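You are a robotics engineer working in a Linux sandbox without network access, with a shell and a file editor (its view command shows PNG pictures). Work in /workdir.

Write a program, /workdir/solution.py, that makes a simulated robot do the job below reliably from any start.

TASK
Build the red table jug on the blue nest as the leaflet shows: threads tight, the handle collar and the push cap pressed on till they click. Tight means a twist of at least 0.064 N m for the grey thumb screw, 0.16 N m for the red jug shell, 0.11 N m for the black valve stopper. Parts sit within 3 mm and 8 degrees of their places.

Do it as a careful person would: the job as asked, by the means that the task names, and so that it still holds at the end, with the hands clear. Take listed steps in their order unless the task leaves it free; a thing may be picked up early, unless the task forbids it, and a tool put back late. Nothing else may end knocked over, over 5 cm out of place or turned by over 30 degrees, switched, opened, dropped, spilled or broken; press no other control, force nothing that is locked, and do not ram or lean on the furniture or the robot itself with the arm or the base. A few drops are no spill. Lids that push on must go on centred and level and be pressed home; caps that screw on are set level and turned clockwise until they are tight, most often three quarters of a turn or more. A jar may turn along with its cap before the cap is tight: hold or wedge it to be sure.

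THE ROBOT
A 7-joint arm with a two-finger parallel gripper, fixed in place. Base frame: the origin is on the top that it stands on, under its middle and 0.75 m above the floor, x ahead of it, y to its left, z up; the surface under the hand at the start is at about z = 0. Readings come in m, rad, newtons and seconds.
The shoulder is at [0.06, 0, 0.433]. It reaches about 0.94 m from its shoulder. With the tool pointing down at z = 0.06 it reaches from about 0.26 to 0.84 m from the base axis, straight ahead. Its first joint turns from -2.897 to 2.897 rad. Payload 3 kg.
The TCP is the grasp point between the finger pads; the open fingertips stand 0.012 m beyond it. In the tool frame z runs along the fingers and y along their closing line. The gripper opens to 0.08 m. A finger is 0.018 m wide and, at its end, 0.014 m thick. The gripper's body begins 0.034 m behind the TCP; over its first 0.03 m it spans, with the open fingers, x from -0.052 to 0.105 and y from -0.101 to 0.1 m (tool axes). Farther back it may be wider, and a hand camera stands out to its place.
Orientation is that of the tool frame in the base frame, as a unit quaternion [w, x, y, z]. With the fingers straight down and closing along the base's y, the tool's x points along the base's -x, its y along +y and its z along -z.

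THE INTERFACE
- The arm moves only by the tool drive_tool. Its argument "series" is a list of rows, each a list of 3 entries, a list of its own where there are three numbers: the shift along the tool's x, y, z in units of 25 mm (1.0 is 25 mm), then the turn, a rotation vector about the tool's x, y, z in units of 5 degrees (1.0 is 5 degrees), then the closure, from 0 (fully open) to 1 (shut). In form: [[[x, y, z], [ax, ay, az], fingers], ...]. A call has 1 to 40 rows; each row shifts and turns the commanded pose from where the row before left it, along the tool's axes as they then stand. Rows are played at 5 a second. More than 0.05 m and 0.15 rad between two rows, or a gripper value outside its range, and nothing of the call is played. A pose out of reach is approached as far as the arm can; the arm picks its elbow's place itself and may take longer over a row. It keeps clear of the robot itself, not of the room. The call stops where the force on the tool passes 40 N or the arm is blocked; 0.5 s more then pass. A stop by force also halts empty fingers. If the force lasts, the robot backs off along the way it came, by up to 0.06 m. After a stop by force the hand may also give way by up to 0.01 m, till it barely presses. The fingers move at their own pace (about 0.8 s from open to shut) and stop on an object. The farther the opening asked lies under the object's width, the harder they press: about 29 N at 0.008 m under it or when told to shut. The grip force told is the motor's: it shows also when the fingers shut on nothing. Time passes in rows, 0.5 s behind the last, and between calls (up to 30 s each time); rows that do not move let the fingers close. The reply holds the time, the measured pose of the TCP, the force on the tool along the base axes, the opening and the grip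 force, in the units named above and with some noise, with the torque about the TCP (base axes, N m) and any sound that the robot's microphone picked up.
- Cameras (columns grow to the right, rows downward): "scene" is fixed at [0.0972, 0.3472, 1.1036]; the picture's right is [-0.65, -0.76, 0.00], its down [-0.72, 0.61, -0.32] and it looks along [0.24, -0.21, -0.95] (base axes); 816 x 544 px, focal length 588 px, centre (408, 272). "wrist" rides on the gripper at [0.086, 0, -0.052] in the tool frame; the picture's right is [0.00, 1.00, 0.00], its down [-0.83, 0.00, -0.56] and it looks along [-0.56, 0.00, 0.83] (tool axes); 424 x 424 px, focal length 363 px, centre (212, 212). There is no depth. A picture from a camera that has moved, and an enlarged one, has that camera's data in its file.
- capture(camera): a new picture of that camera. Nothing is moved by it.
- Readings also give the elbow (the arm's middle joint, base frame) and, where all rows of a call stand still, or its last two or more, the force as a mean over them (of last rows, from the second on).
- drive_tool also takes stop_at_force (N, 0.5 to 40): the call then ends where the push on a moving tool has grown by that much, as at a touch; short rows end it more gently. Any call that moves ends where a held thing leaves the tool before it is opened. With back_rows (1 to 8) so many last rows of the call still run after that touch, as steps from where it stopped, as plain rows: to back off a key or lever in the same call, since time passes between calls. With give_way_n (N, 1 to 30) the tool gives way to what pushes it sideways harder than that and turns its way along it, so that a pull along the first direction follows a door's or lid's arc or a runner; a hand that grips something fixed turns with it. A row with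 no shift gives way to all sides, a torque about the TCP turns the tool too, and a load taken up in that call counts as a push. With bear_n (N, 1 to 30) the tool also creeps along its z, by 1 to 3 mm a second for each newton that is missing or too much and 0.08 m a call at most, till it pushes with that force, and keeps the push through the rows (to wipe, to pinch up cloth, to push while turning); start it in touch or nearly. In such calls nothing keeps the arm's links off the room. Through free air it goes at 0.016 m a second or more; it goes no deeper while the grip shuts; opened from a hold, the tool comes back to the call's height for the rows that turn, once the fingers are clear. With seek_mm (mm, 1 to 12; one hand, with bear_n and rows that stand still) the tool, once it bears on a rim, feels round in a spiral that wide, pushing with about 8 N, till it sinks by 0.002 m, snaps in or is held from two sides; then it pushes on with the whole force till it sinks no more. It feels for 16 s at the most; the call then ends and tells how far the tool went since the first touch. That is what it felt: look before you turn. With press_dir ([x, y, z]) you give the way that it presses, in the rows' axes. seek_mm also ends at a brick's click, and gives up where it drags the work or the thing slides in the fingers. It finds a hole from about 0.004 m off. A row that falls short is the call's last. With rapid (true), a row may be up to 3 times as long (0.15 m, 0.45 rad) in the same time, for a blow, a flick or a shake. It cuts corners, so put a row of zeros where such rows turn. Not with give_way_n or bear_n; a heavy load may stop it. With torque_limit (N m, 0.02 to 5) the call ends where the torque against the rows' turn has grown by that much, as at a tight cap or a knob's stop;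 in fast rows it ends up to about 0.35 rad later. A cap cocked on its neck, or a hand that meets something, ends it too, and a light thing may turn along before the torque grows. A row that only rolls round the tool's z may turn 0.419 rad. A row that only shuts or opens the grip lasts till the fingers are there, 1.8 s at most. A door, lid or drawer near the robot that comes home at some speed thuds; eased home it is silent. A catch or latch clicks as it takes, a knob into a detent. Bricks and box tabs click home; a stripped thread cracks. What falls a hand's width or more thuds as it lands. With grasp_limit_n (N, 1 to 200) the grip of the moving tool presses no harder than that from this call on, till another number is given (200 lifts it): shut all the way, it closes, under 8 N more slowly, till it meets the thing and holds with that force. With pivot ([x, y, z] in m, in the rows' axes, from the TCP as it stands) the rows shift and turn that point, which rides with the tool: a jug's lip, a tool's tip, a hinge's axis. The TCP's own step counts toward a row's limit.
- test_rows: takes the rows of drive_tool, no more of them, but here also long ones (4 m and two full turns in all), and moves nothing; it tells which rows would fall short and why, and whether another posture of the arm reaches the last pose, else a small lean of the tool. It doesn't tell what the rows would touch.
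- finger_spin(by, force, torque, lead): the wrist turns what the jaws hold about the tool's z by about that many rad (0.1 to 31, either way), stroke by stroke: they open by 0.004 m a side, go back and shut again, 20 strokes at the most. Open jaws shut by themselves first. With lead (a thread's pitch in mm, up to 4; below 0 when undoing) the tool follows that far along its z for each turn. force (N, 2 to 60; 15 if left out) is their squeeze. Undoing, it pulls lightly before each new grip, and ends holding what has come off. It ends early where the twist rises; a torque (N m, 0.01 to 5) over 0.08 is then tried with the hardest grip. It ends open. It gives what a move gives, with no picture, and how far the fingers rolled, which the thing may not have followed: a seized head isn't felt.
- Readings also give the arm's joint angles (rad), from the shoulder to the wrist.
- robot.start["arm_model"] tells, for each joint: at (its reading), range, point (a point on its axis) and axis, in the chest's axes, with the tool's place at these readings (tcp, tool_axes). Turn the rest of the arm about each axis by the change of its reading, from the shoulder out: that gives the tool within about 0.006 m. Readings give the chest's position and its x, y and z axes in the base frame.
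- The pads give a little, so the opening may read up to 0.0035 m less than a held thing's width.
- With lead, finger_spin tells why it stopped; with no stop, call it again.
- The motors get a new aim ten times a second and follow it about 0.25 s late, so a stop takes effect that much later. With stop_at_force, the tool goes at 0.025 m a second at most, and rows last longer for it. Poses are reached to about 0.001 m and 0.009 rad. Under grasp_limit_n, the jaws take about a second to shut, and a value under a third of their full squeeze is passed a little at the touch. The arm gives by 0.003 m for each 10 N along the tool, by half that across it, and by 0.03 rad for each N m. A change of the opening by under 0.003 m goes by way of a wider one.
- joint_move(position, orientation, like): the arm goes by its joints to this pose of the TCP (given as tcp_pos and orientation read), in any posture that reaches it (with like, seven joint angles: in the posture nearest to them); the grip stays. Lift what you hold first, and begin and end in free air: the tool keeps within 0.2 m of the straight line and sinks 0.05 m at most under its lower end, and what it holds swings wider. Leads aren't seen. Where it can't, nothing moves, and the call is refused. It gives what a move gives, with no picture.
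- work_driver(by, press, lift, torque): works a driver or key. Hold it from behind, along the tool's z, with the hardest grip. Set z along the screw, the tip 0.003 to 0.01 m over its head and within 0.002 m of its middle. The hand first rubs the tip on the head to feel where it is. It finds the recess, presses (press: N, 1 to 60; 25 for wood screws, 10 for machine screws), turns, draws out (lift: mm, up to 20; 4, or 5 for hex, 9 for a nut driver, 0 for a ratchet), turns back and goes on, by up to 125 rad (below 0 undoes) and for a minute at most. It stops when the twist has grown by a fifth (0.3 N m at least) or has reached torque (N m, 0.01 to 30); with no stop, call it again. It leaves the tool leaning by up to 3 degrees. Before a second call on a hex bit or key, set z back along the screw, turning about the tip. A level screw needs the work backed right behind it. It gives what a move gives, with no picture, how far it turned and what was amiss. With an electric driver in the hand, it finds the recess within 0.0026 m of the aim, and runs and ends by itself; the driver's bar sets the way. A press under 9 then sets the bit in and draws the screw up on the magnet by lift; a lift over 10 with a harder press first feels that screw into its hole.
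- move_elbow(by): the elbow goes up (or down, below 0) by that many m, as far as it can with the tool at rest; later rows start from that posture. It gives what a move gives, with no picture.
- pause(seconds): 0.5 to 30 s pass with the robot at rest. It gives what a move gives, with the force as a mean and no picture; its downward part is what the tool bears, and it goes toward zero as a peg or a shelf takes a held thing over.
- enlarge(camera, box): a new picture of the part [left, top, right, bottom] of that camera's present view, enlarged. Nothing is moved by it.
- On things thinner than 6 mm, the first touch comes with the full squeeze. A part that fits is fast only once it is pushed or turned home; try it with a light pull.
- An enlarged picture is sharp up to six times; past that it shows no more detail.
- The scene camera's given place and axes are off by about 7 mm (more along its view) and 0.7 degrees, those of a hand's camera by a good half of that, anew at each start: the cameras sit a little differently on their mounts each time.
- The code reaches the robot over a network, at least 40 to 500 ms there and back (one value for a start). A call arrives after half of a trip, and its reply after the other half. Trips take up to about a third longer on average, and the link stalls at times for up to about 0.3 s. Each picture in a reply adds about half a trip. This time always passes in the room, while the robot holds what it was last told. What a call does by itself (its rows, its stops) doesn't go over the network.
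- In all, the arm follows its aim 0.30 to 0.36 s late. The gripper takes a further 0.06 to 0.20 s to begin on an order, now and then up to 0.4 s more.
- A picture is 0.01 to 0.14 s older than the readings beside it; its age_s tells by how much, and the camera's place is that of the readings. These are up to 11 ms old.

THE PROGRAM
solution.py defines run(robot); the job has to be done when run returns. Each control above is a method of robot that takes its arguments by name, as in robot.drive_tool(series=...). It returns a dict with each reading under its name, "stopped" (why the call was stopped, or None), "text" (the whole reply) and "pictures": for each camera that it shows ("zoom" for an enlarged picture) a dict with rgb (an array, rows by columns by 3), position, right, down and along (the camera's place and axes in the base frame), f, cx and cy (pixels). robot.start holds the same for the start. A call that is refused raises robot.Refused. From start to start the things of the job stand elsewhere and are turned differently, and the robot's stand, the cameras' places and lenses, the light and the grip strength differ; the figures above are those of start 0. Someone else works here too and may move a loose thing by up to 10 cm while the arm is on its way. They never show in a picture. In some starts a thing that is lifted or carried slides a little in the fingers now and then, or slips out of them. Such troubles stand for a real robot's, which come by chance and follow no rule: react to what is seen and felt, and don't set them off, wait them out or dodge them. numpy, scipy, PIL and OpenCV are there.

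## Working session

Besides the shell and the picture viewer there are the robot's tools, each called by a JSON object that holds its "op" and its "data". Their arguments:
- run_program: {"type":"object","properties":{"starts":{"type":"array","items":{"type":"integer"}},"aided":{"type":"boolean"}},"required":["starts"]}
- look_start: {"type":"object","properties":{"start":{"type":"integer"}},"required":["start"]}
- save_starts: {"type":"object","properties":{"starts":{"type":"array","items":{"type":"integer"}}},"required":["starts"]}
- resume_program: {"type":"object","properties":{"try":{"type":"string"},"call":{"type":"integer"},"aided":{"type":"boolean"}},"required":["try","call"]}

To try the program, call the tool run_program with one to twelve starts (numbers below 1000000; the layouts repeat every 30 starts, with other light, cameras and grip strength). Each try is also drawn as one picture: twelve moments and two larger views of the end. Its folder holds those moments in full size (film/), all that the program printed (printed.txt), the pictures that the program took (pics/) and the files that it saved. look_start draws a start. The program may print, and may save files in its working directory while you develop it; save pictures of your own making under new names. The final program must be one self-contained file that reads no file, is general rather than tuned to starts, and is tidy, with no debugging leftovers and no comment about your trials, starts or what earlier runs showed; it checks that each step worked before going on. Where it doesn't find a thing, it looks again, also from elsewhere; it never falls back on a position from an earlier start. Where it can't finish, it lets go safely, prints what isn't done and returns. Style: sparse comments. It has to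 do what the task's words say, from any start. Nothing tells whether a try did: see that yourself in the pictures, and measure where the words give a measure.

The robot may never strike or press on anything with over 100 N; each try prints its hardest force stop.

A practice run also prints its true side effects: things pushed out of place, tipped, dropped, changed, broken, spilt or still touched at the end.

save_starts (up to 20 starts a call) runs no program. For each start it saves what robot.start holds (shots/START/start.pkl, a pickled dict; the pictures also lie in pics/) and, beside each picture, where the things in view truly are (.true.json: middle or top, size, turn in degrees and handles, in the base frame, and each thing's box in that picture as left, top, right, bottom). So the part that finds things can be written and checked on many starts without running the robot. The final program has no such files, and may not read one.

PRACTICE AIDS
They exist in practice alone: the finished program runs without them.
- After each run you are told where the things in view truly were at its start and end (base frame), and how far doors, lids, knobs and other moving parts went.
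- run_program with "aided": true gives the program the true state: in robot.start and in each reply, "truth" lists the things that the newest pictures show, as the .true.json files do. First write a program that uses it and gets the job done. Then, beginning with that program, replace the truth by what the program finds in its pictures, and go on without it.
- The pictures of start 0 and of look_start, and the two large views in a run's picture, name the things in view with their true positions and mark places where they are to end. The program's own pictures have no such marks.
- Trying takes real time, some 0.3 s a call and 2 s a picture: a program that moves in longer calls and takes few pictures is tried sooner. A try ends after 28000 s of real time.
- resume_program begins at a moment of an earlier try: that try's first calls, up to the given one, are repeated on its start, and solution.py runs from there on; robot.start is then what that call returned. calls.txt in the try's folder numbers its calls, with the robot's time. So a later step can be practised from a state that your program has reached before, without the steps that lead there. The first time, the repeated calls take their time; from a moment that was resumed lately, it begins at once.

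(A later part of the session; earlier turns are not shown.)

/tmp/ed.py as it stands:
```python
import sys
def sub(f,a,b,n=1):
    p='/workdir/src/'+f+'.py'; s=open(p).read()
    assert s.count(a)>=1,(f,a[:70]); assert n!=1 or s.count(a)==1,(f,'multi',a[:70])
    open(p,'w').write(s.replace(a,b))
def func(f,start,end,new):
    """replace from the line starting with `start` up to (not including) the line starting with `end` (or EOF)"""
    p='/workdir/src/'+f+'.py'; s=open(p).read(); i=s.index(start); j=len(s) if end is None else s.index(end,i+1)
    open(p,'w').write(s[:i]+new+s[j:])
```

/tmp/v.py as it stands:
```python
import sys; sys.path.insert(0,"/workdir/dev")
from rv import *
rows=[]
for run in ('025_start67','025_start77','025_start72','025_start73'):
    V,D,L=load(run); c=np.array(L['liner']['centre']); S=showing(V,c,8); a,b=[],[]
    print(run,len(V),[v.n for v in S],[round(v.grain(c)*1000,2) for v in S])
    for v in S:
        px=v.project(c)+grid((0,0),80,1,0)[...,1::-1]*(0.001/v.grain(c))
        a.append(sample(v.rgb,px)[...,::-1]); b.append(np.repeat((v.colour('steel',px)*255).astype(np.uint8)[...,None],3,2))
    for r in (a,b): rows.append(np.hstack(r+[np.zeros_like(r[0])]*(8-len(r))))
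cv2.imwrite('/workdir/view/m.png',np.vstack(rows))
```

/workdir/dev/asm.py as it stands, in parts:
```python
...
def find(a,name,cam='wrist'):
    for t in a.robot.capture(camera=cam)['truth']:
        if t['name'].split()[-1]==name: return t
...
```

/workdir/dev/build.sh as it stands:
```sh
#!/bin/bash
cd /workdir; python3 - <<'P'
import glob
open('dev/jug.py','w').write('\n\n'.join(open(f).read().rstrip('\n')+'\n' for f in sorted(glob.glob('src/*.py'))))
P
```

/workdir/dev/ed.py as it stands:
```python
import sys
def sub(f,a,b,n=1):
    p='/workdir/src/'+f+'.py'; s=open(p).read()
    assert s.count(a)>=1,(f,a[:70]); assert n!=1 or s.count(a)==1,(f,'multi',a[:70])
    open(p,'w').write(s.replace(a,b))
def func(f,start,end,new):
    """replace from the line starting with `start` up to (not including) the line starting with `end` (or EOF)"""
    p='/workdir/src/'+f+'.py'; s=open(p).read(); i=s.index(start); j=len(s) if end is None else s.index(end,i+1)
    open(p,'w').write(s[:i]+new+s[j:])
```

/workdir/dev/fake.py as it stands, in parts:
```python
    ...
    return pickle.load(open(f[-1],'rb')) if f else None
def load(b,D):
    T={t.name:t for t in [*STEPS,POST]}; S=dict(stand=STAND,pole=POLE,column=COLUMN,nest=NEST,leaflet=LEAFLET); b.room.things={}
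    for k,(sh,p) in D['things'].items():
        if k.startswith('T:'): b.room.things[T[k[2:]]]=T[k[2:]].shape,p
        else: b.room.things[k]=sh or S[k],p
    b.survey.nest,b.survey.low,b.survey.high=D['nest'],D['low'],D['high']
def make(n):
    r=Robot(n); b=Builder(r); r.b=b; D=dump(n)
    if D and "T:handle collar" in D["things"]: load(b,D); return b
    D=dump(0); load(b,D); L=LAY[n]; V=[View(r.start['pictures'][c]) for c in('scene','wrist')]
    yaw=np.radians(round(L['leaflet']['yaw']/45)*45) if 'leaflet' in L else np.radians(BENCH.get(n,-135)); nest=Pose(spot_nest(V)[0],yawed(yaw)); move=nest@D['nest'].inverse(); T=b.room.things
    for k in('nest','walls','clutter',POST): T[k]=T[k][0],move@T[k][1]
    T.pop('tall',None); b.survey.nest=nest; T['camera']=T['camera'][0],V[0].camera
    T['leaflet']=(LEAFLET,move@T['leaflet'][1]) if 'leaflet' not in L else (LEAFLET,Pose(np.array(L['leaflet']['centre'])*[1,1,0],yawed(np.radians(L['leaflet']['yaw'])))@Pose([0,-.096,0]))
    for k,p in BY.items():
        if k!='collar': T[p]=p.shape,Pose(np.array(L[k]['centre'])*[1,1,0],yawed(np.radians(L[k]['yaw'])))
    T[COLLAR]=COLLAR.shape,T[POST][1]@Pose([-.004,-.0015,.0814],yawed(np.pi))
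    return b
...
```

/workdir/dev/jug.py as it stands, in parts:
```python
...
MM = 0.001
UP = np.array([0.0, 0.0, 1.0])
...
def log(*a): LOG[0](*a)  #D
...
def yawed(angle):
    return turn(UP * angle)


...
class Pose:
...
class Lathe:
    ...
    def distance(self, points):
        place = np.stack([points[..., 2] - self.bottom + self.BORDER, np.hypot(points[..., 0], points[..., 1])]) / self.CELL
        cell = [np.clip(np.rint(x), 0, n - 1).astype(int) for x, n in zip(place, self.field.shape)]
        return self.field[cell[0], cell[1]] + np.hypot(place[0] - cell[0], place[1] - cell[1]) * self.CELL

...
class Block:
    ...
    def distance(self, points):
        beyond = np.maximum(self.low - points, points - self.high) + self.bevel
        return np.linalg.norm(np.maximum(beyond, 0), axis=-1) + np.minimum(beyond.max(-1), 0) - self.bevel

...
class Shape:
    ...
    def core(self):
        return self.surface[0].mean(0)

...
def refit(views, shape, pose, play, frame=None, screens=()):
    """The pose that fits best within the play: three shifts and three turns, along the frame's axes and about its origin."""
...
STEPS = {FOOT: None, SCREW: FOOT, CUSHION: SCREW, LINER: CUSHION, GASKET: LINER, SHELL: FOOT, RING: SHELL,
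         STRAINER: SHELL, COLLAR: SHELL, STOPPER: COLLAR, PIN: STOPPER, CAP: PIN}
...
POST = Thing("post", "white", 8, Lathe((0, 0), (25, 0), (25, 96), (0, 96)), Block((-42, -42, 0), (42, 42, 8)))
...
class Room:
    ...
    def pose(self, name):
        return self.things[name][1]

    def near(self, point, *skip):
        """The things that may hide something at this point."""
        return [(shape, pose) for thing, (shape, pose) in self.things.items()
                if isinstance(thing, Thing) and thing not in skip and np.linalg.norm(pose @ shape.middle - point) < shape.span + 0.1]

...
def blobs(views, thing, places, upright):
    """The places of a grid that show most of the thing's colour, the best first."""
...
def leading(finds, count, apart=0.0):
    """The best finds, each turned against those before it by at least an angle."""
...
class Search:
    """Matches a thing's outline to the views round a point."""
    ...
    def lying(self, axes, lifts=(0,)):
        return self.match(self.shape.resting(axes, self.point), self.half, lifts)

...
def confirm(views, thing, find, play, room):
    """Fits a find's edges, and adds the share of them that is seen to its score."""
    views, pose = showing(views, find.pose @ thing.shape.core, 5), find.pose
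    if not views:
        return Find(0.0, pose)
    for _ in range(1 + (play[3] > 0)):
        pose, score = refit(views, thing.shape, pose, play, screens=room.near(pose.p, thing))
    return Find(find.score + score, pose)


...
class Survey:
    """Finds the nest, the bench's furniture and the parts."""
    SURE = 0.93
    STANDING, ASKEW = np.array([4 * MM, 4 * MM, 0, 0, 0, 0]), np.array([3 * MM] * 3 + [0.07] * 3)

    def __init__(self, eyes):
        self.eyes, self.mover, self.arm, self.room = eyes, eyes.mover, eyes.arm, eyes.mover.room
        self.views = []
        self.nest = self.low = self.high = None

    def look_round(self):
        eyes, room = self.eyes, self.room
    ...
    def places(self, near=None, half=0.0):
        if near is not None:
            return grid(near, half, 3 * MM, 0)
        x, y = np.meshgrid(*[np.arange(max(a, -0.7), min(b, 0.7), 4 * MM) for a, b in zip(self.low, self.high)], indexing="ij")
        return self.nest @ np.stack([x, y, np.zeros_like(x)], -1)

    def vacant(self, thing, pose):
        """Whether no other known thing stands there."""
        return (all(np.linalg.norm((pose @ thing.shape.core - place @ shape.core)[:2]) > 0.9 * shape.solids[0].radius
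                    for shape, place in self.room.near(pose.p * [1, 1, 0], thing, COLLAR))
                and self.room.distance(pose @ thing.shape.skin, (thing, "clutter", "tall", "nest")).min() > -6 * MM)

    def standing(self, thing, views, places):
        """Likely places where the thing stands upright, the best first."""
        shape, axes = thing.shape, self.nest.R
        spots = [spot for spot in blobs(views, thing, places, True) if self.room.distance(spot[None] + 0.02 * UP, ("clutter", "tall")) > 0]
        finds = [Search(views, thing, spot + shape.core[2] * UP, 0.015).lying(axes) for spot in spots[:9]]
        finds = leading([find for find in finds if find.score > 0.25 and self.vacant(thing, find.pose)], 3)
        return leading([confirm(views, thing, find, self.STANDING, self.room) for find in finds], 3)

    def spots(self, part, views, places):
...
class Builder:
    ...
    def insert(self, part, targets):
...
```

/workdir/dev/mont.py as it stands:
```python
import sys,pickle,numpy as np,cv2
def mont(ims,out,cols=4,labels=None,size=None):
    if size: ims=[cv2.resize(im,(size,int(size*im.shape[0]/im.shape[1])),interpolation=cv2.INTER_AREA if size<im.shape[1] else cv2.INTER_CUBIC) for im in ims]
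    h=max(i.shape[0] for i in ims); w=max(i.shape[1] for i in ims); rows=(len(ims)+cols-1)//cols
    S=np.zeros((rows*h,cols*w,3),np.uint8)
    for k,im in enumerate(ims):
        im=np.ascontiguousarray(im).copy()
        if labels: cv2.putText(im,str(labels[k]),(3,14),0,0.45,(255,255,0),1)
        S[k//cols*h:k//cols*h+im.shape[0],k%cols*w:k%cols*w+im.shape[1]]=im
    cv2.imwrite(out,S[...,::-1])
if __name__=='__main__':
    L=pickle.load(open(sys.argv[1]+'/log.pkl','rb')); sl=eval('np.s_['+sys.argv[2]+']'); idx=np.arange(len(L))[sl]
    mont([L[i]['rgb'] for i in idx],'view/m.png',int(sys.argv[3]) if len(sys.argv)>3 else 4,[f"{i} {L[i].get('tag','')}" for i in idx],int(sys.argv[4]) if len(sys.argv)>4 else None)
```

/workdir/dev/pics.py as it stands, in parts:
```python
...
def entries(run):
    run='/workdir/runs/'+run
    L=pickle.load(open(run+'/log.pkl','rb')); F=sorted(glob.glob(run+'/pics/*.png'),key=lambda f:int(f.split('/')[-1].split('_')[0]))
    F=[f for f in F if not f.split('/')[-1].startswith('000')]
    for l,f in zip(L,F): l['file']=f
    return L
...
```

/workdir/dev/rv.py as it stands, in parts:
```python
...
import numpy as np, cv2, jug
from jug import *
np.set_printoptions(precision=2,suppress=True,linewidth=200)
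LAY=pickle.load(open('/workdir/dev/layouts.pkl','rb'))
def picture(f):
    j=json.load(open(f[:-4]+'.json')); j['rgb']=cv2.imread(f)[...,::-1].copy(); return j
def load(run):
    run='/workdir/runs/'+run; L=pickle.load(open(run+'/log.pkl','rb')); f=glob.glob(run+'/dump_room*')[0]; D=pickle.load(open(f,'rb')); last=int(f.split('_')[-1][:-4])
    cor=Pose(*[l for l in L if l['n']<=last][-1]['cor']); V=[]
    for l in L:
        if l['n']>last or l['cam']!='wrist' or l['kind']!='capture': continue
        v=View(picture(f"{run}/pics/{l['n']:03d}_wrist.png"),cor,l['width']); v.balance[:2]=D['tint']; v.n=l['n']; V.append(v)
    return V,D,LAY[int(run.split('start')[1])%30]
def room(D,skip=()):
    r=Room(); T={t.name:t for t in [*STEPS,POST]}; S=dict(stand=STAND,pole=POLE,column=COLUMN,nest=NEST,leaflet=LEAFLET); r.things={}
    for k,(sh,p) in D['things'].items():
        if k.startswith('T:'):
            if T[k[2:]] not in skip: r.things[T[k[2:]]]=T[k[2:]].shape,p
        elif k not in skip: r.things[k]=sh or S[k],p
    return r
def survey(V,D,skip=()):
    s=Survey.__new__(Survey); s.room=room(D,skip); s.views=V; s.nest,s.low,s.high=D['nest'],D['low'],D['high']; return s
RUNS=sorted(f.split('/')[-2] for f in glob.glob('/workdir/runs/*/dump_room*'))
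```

```bash
cd /workdir; ls runs/025_start67/pics | grep png | tr '\n' ' '; python3 -c "
import pickle
L=pickle.load(open('runs/025_start67/log.pkl','rb')); print([(l['n'],l['kind'][0]) for l in L])"; cat dev/pics.py | head -20
```

```text
000_scene.png 000_wrist.png 005_wrist.png 008_wrist.png 011_wrist.png 014_wrist.png 018_wrist.png 021_wrist.png 025_wrist.png 028_wrist.png 032_wrist.png 035_wrist.png 039_wrist.png 042_wrist.png 046_wrist.png 049_wrist.png 053_wrist.png 056_wrist.png 060_wrist.png 062_wrist.png 066_wrist.png 069_wrist.png 073_wrist.png 077_wrist.png 081_wrist.png 085_wrist.png 089_zoom.png 092_zoom.png 096_zoom.png 099_zoom.png 103_zoom.png 106_zoom.png 110_zoom.png 113_zoom.png 117_zoom.png 120_zoom.png 123_zoom.png 127_zoom.png 131_zoom.png 134_zoom.png 137_zoom.png 141_zoom.png [(4, 'c'), (7, 'c'), (9, 'c'), (12, 'c'), (15, 'c'), (18, 'c'), (21, 'c'), (24, 'c'), (27, 'c'), (30, 'c'), (33, 'c'), (36, 'c'), (39, 'c'), (42, 'c'), (45, 'c'), (48, 'c'), (51, 'c'), (53, 'c'), (56, 'c'), (59, 'c'), (62, 'c'), (65, 'c'), (68, 'c'), (71, 'c'), (74, 'e'), (77, 'e'), (80, 'e'), (83, 'e'), (86, 'e'), (89, 'e'), (92, 'e'), (95, 'e'), (98, 'e'), (101, 'e'), (104, 'e'), (107, 'e'), (110, 'e'), (113, 'e'), (116, 'e'), (119, 'e')]
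import sys,pickle,glob,json,cv2,numpy as np
sys.path.insert(0,'/workdir/dev')
from mont import mont
def entries(run):
    run='/workdir/runs/'+run
    L=pickle.load(open(run+'/log.pkl','rb')); F=sorted(glob.glob(run+'/pics/*.png'),key=lambda f:int(f.split('/')[-1].split('_')[0]))
    F=[f for f in F if not f.split('/')[-1].startswith('000')]
    for l,f in zip(L,F): l['file']=f
    return L
def picture(f):
    j=json.load(open(f[:-4]+'.json')); j['rgb']=cv2.imread(f)[...,::-1].copy(); return j
def view(l,jug,tint=None):
    v=jug.View(picture(l['file']),jug.Pose(*l['cor']),l['width'])
    if tint is not None: v.balance[:2]=tint
    return v
if __name__=='__main__':
    L=[l for l in entries(sys.argv[1]) if int(sys.argv[2])<=l['n']<=int(sys.argv[3])]
    mont([picture(l['file'])['rgb'] for l in L],'/workdir/view/m.png',int(sys.argv[4]) if len(sys.argv)>4 else 4,[str(l['n']) for l in L],int(sys.argv[5]) if len(sys.argv)>5 else 300)
```

```bash
cd /workdir; python3 - <<'P'
s=open('dev/rv.py').read()
s=s.replace("    run='/workdir/runs/'+run; L=pickle.load(open(run+'/log.pkl','rb'));","    L=entries(run); run='/workdir/runs/'+run;")
s=s.replace('''picture(f"{run}/pics/{l['n']:03d}_wrist.png")''',"picture(l['file'])").replace("from jug import *","from jug import *\nfrom pics import entries")
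open('dev/rv.py','w').write(s)
P
python3 /tmp/v.py
```

```text
025_start67 24 [62, 7, 4, 12, 9, 59, 48, 15] [np.float64(1.19), np.float64(1.03), np.float64(1.07), np.float64(1.14), np.float64(1.16), np.float64(1.19), np.float64(1.17), np.float64(1.3)]
025_start77 25 [28, 56, 31, 53, 13] [np.float64(1.13), np.float64(1.31), np.float64(1.29), np.float64(1.41), np.float64(2.02)]
025_start72 23 [65, 53, 18, 15, 21, 62, 44, 56] [np.float64(0.8), np.float64(1.15), np.float64(0.95), np.float64(1.18), np.float64(1.18), np.float64(1.14), np.float64(1.16), np.float64(1.23)]
025_start73 25 [31, 25, 52, 19, 34, 70, 22, 16] [np.float64(1.13), np.float64(1.06), np.float64(1.17), np.float64(1.1), np.float64(1.31), np.float64(1.17), np.float64(1.13), np.float64(1.32)]
```

View /workdir/view/m.png

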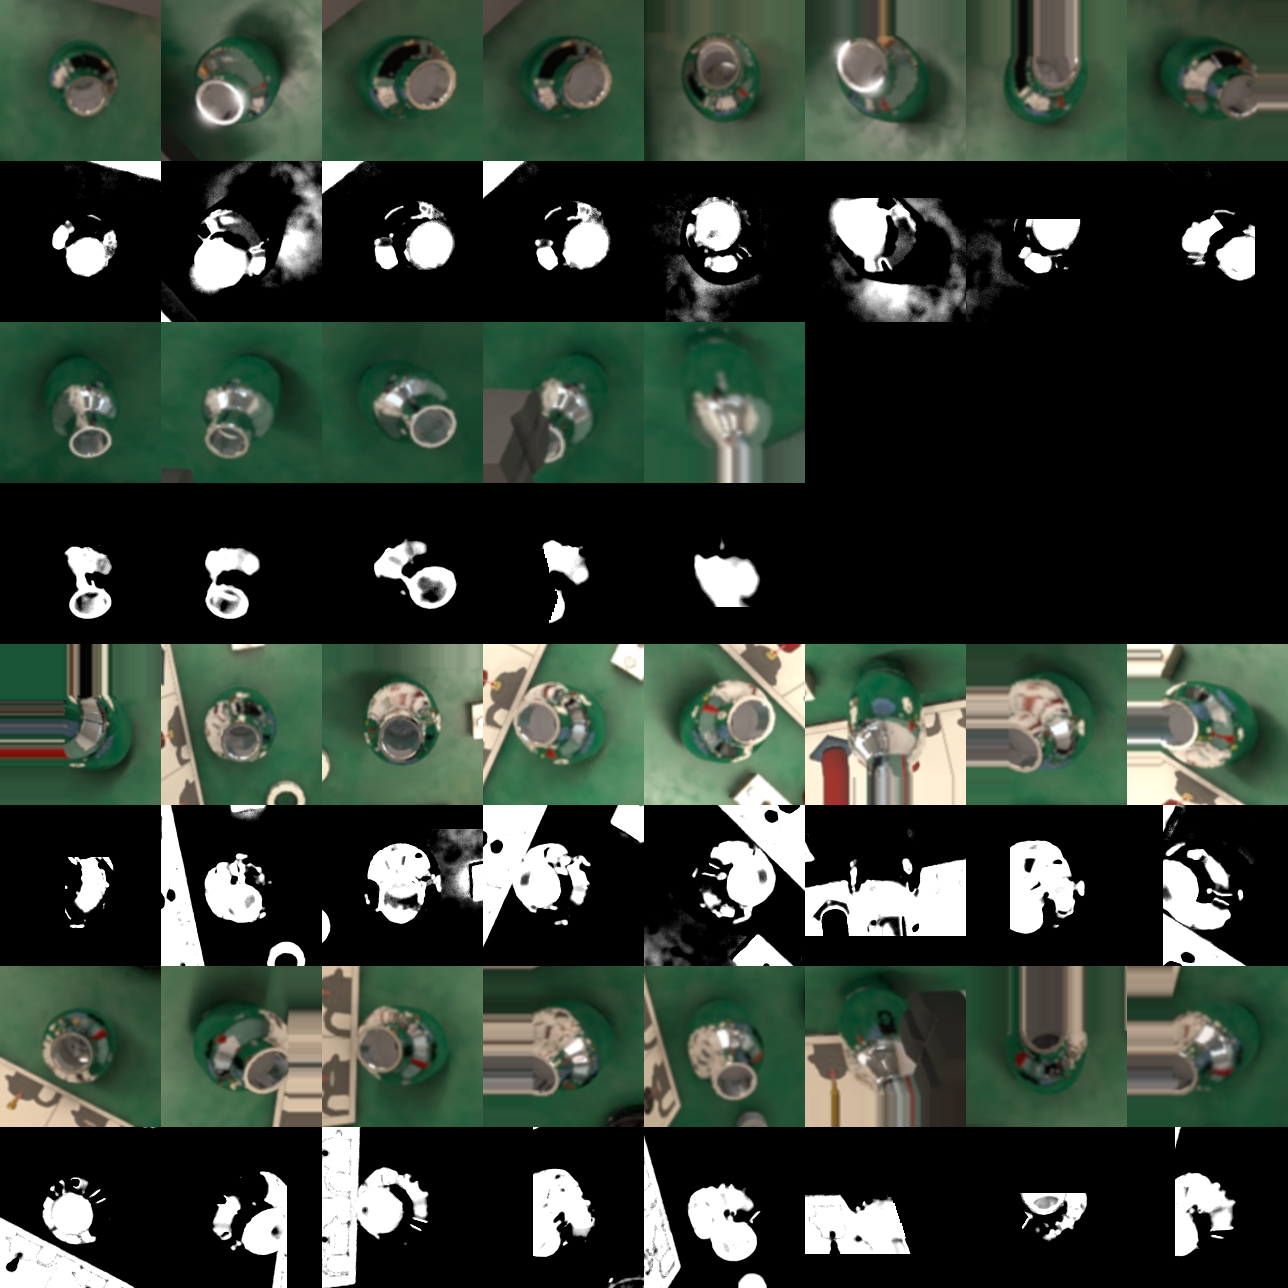

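```bash
cd /workdir; cat > /tmp/v2.py <<'P'
import sys; sys.path.insert(0,"/workdir/dev")
from rv import *
part=[p for p in STEPS if p.name.endswith(sys.argv[1])][0]
for run in RUNS:
    V,D,L=load(run); c=np.array(L[sys.argv[1]]['centre'])*[1,1,0]; s=survey(V,D,[*STEPS,POST,'clutter','tall'])
    spots=[spot for spot in blobs(V,part,s.places(),True) if s.room.distance(spot[None]+0.02*UP)>0]
    d=np.linalg.norm(np.array(spots)-c,axis=1); i=np.argmin(d)
    f=Search(V,part,spots[i]+part.shape.core[2]*UP,.015).lying(np.eye(3)); g=confirm(V,part,f,s.STANDING,s.room)
    F=s.standing(part,V,s.places())
    print(run,f'rank {i}/{len(spots)} d {d[i]*1000:.0f} search {f.score:.2f} d {np.linalg.norm(f.pose.p-c)*1000:.1f} edges {g.score-f.score:.2f} d {np.linalg.norm(g.pose.p-c)*1000:.1f} |',[f'{x.score:.2f}@{np.linalg.norm(x.pose.p-c)*1000:.0f}' for x in F],flush=True)
P
python3 /tmp/v2.py liner
```

```text
024_start0 rank 0/81 d 9 search 0.65 d 5.2 edges 0.66 d 1.2 | ['1.30@1', '0.77@742', '0.63@735']
024_start1 rank 0/78 d 6 search 0.59 d 4.6 edges 0.62 d 1.1 | ['1.21@1', '0.63@476', '0.59@710']
024_start11 rank 0/77 d 5 search 0.63 d 1.8 edges 0.60 d 0.9 | ['1.24@1', '0.73@675', '0.70@599']
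024_start22 rank 0/78 d 6 search 0.60 d 7.3 edges 0.47 d 0.9 | ['1.08@1', '0.78@674', '0.65@345']
024_start3 rank 0/75 d 5 search 0.65 d 7.8 edges 0.37 d 4.4 | ['1.27@2', '0.78@628', '0.69@378']
024_start5 rank 0/65 d 4 search 0.50 d 5.9 edges 0.62 d 0.5 | ['1.12@1', '0.74@626', '0.74@684']
024_start6 rank 0/82 d 7 search 0.58 d 7.2 edges 0.35 d 4.4 | ['1.21@1', '0.69@365', '0.49@728']
024_start9 rank 0/94 d 5 search 0.57 d 7.9 edges 0.43 d 3.5 | ['1.01@4', '0.62@355', '0.46@560']
025_start62 rank 0/74 d 7 search 0.58 d 3.9 edges 0.60 d 1.3 | ['1.18@1', '0.78@742', '0.72@680']
025_start64 rank 0/77 d 6 search 0.63 d 3.3 edges 0.63 d 0.9 | ['1.26@1', '0.76@648', '0.68@699']
025_start67 rank 0/84 d 4 search 0.48 d 8.2 edges 0.60 d 2.2 | ['0.74@614', '0.68@573', '0.66@442']
025_start68 rank 0/75 d 7 search 0.49 d 1.8 edges 0.60 d 0.8 | ['1.11@1', '0.67@665', '0.58@963']
025_start70 rank 0/90 d 5 search 0.61 d 5.0 edges 0.53 d 0.8 | ['1.15@1', '0.75@699', '0.64@379']
025_start72 rank 8/77 d 6 search 0.61 d 6.8 edges 0.40 d 3.5 | ['1.00@3', '0.67@582', '0.66@500']
025_start73 rank 1/82 d 7 search 0.57 d 3.7 edges 0.61 d 1.2 | ['0.93@3', '0.69@662', '0.66@409']
025_start74 rank 0/78 d 4 search 0.62 d 5.2 edges 0.51 d 1.0 | ['1.13@1', '0.81@759', '0.64@739']
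025_start75 rank 0/83 d 7 search 0.60 d 4.5 edges 0.60 d 1.3 | ['1.20@1', '0.83@751', '0.70@436']
025_start76 rank 1/80 d 7 search 0.63 d 5.7 edges 0.61 d 1.2 | ['1.25@1', '0.68@324', '0.61@651']
025_start77 rank 0/78 d 6 search 0.50 d 1.5 edges 0.60 d 1.4 | ['1.07@1', '0.81@991', '0.67@969']
```

```bash
cd /workdir; python3 - <<'P'
import sys; sys.path.insert(0,'dev')
from ed import *
sub('h_survey','np.array([4 * MM, 4 * MM, 0, 0, 0, 0])','np.array([4 * MM, 4 * MM, 0, 0, 0, 0])')
sub('h_survey','''        finds = leading([find for find in finds if find.score > 0.25 and self.vacant(thing, find.pose)], 3)
        return leading([confirm(views, thing, find, self.STANDING, self.room) for find in finds], 3)
''','''        finds = [find for find in finds if find.score > 0.25 and self.vacant(thing, find.pose)]
        finds = finds[:2] + leading(finds[2:], 2)
        return leading([confirm(views, thing, find, self.STANDING, self.room) for find in finds], 3)
''')
sub('g_find','''    for _ in range(1 + (play[3] > 0)):
        pose, score = refit(views, thing.shape, pose, play, screens=room.near(pose.p, thing))
''','''    for widening in (2.5 if thing.colour == "steel" else 1, 1):
        pose, score = refit(views, thing.shape, pose, play * np.repeat([widening, 1], 3), screens=room.near(pose.p, thing))
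''')
P
bash dev/build.sh; python3 /tmp/v2.py liner | cut -d'|' -f2 | paste - - ; python3 /tmp/v2.py strainer | cut -c1-150
```

```text
 ['1.30@1', '0.79@744', '0.63@735']	 ['1.20@1', '0.66@469', '0.60@724']
 ['1.24@1', '0.74@670', '0.71@597']	 ['1.08@1', '0.81@677', '0.64@344']
 ['1.27@2', '0.78@628', '0.71@385']	 ['1.12@1', '0.77@696', '0.75@626']
 ['1.21@1', '0.68@363', '0.61@793']	 ['1.20@2', '0.62@351', '0.50@602']
 ['1.18@1', '0.82@743', '0.72@680']	 ['1.26@1', '0.76@648', '0.73@700']
 ['1.07@2', '0.72@621', '0.70@577']	 ['1.11@1', '0.69@661', '0.58@964']
 ['1.15@1', '0.81@694', '0.65@379']	 ['1.21@1', '0.72@581', '0.65@500']
 ['1.18@1', '0.73@746', '0.72@418']	 ['1.13@1', '0.82@759', '0.64@739']
 ['1.20@1', '0.82@748', '0.70@433']	 ['1.25@1', '0.67@318', '0.64@651']
 ['1.07@1', '0.85@991', '0.68@969']	
024_start0 rank 0/91 d 2 search 0.54 d 1.1 edges 0.58 d 0.3 | ['1.13@0', '0.80@644', '0.65@461']
024_start1 rank 0/85 d 1 search 0.77 d 1.7 edges 0.61 d 1.4 | ['1.38@1', '0.80@344', '0.79@488']
024_start11 rank 0/63 d 3 search 0.75 d 1.5 edges 0.60 d 1.1 | ['1.35@1', '0.79@216', '0.62@217']
024_start22 rank 0/60 d 2 search 0.77 d 2.2 edges 0.46 d 0.9 | ['1.22@1', '0.69@360', '0.57@152']
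024_start3 rank 0/77 d 1 search 0.73 d 2.6 edges 0.58 d 2.1 | ['1.30@2', '0.73@385', '0.65@375']
024_start5 rank 0/85 d 4 search 0.71 d 1.2 edges 0.63 d 0.8 | ['1.34@1', '0.71@457', '0.64@262']
024_start6 rank 0/86 d 3 search 0.70 d 1.2 edges 0.70 d 1.1 | ['1.40@1', '0.77@128', '0.61@121']
024_start9 rank 0/94 d 1 search 0.77 d 1.5 edges 0.62 d 1.0 | ['1.39@1', '0.76@332', '0.60@63']
025_start62 rank 0/66 d 0 search 0.77 d 1.7 edges 0.55 d 1.2 | ['1.31@1', '0.79@594', '0.60@289']
025_start64 rank 0/74 d 3 search 0.70 d 0.4 edges 0.61 d 0.5 | ['1.31@1', '0.77@602', '0.63@156']
025_start67 rank 0/75 d 0 search 0.76 d 1.0 edges 0.52 d 1.6 | ['1.27@2', '0.80@146', '0.76@250']
025_start68 rank 0/79 d 2 search 0.79 d 0.7 edges 0.66 d 0.5 | ['1.45@1', '0.80@118', '0.60@126']
025_start70 rank 0/90 d 2 search 0.77 d 1.5 edges 0.53 d 1.3 | ['1.30@1', '0.68@78', '0.58@183']
025_start72 rank 0/92 d 3 search 0.71 d 0.6 edges 0.54 d 0.5 | ['1.25@0', '0.88@324', '0.60@165']
025_start73 rank 0/68 d 4 search 0.64 d 1.0 edges 0.54 d 1.8 | ['1.18@2', '0.73@389', '0.60@134']
025_start74 rank 0/83 d 2 search 0.76 d 0.9 edges 0.45 d 0.5 | ['1.22@1', '0.72@358', '0.61@142']
025_start75 rank 0/71 d 1 search 0.72 d 0.5 edges 0.63 d 0.5 | ['1.35@1', '0.74@326', '0.65@158']
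025_start76 rank 0/67 d 2 search 0.71 d 1.7 edges 0.66 d 1.5 | ['1.38@1', '0.73@107', '0.64@235']
025_start77 rank 0/70 d 2 search 0.68 d 0.3 edges 0.60 d 1.0 | ['1.28@1', '0.75@357', '0.61@99']
```

```bash
cd /workdir; python3 - <<'P'
s=open('dev/fake.py').read()
s=s.replace('''    if D and "T:handle collar" in D["things"]: load(b,D); return b''','''    if D:
        load(b,D)
        for k,p in BY.items():
            if p not in b.room.things: b.room.things[p]=p.shape,Pose(np.array(LAY[n][k]['centre'])*[1,1,0]) if k!='collar' else b.room.pose(POST)@Pose([-.004,-.0015,.0814],yawed(np.pi))
        return b''')
open('dev/fake.py','w').write(s)
P
cp dev/jug.py /tmp/jug_snapshot.py; (nice python3 dev/fake.py 10 13 16 17 2 4 7 8 12 14 15 > /tmp/f1.txt 2>&1 &)
```

```text
(no output)
```

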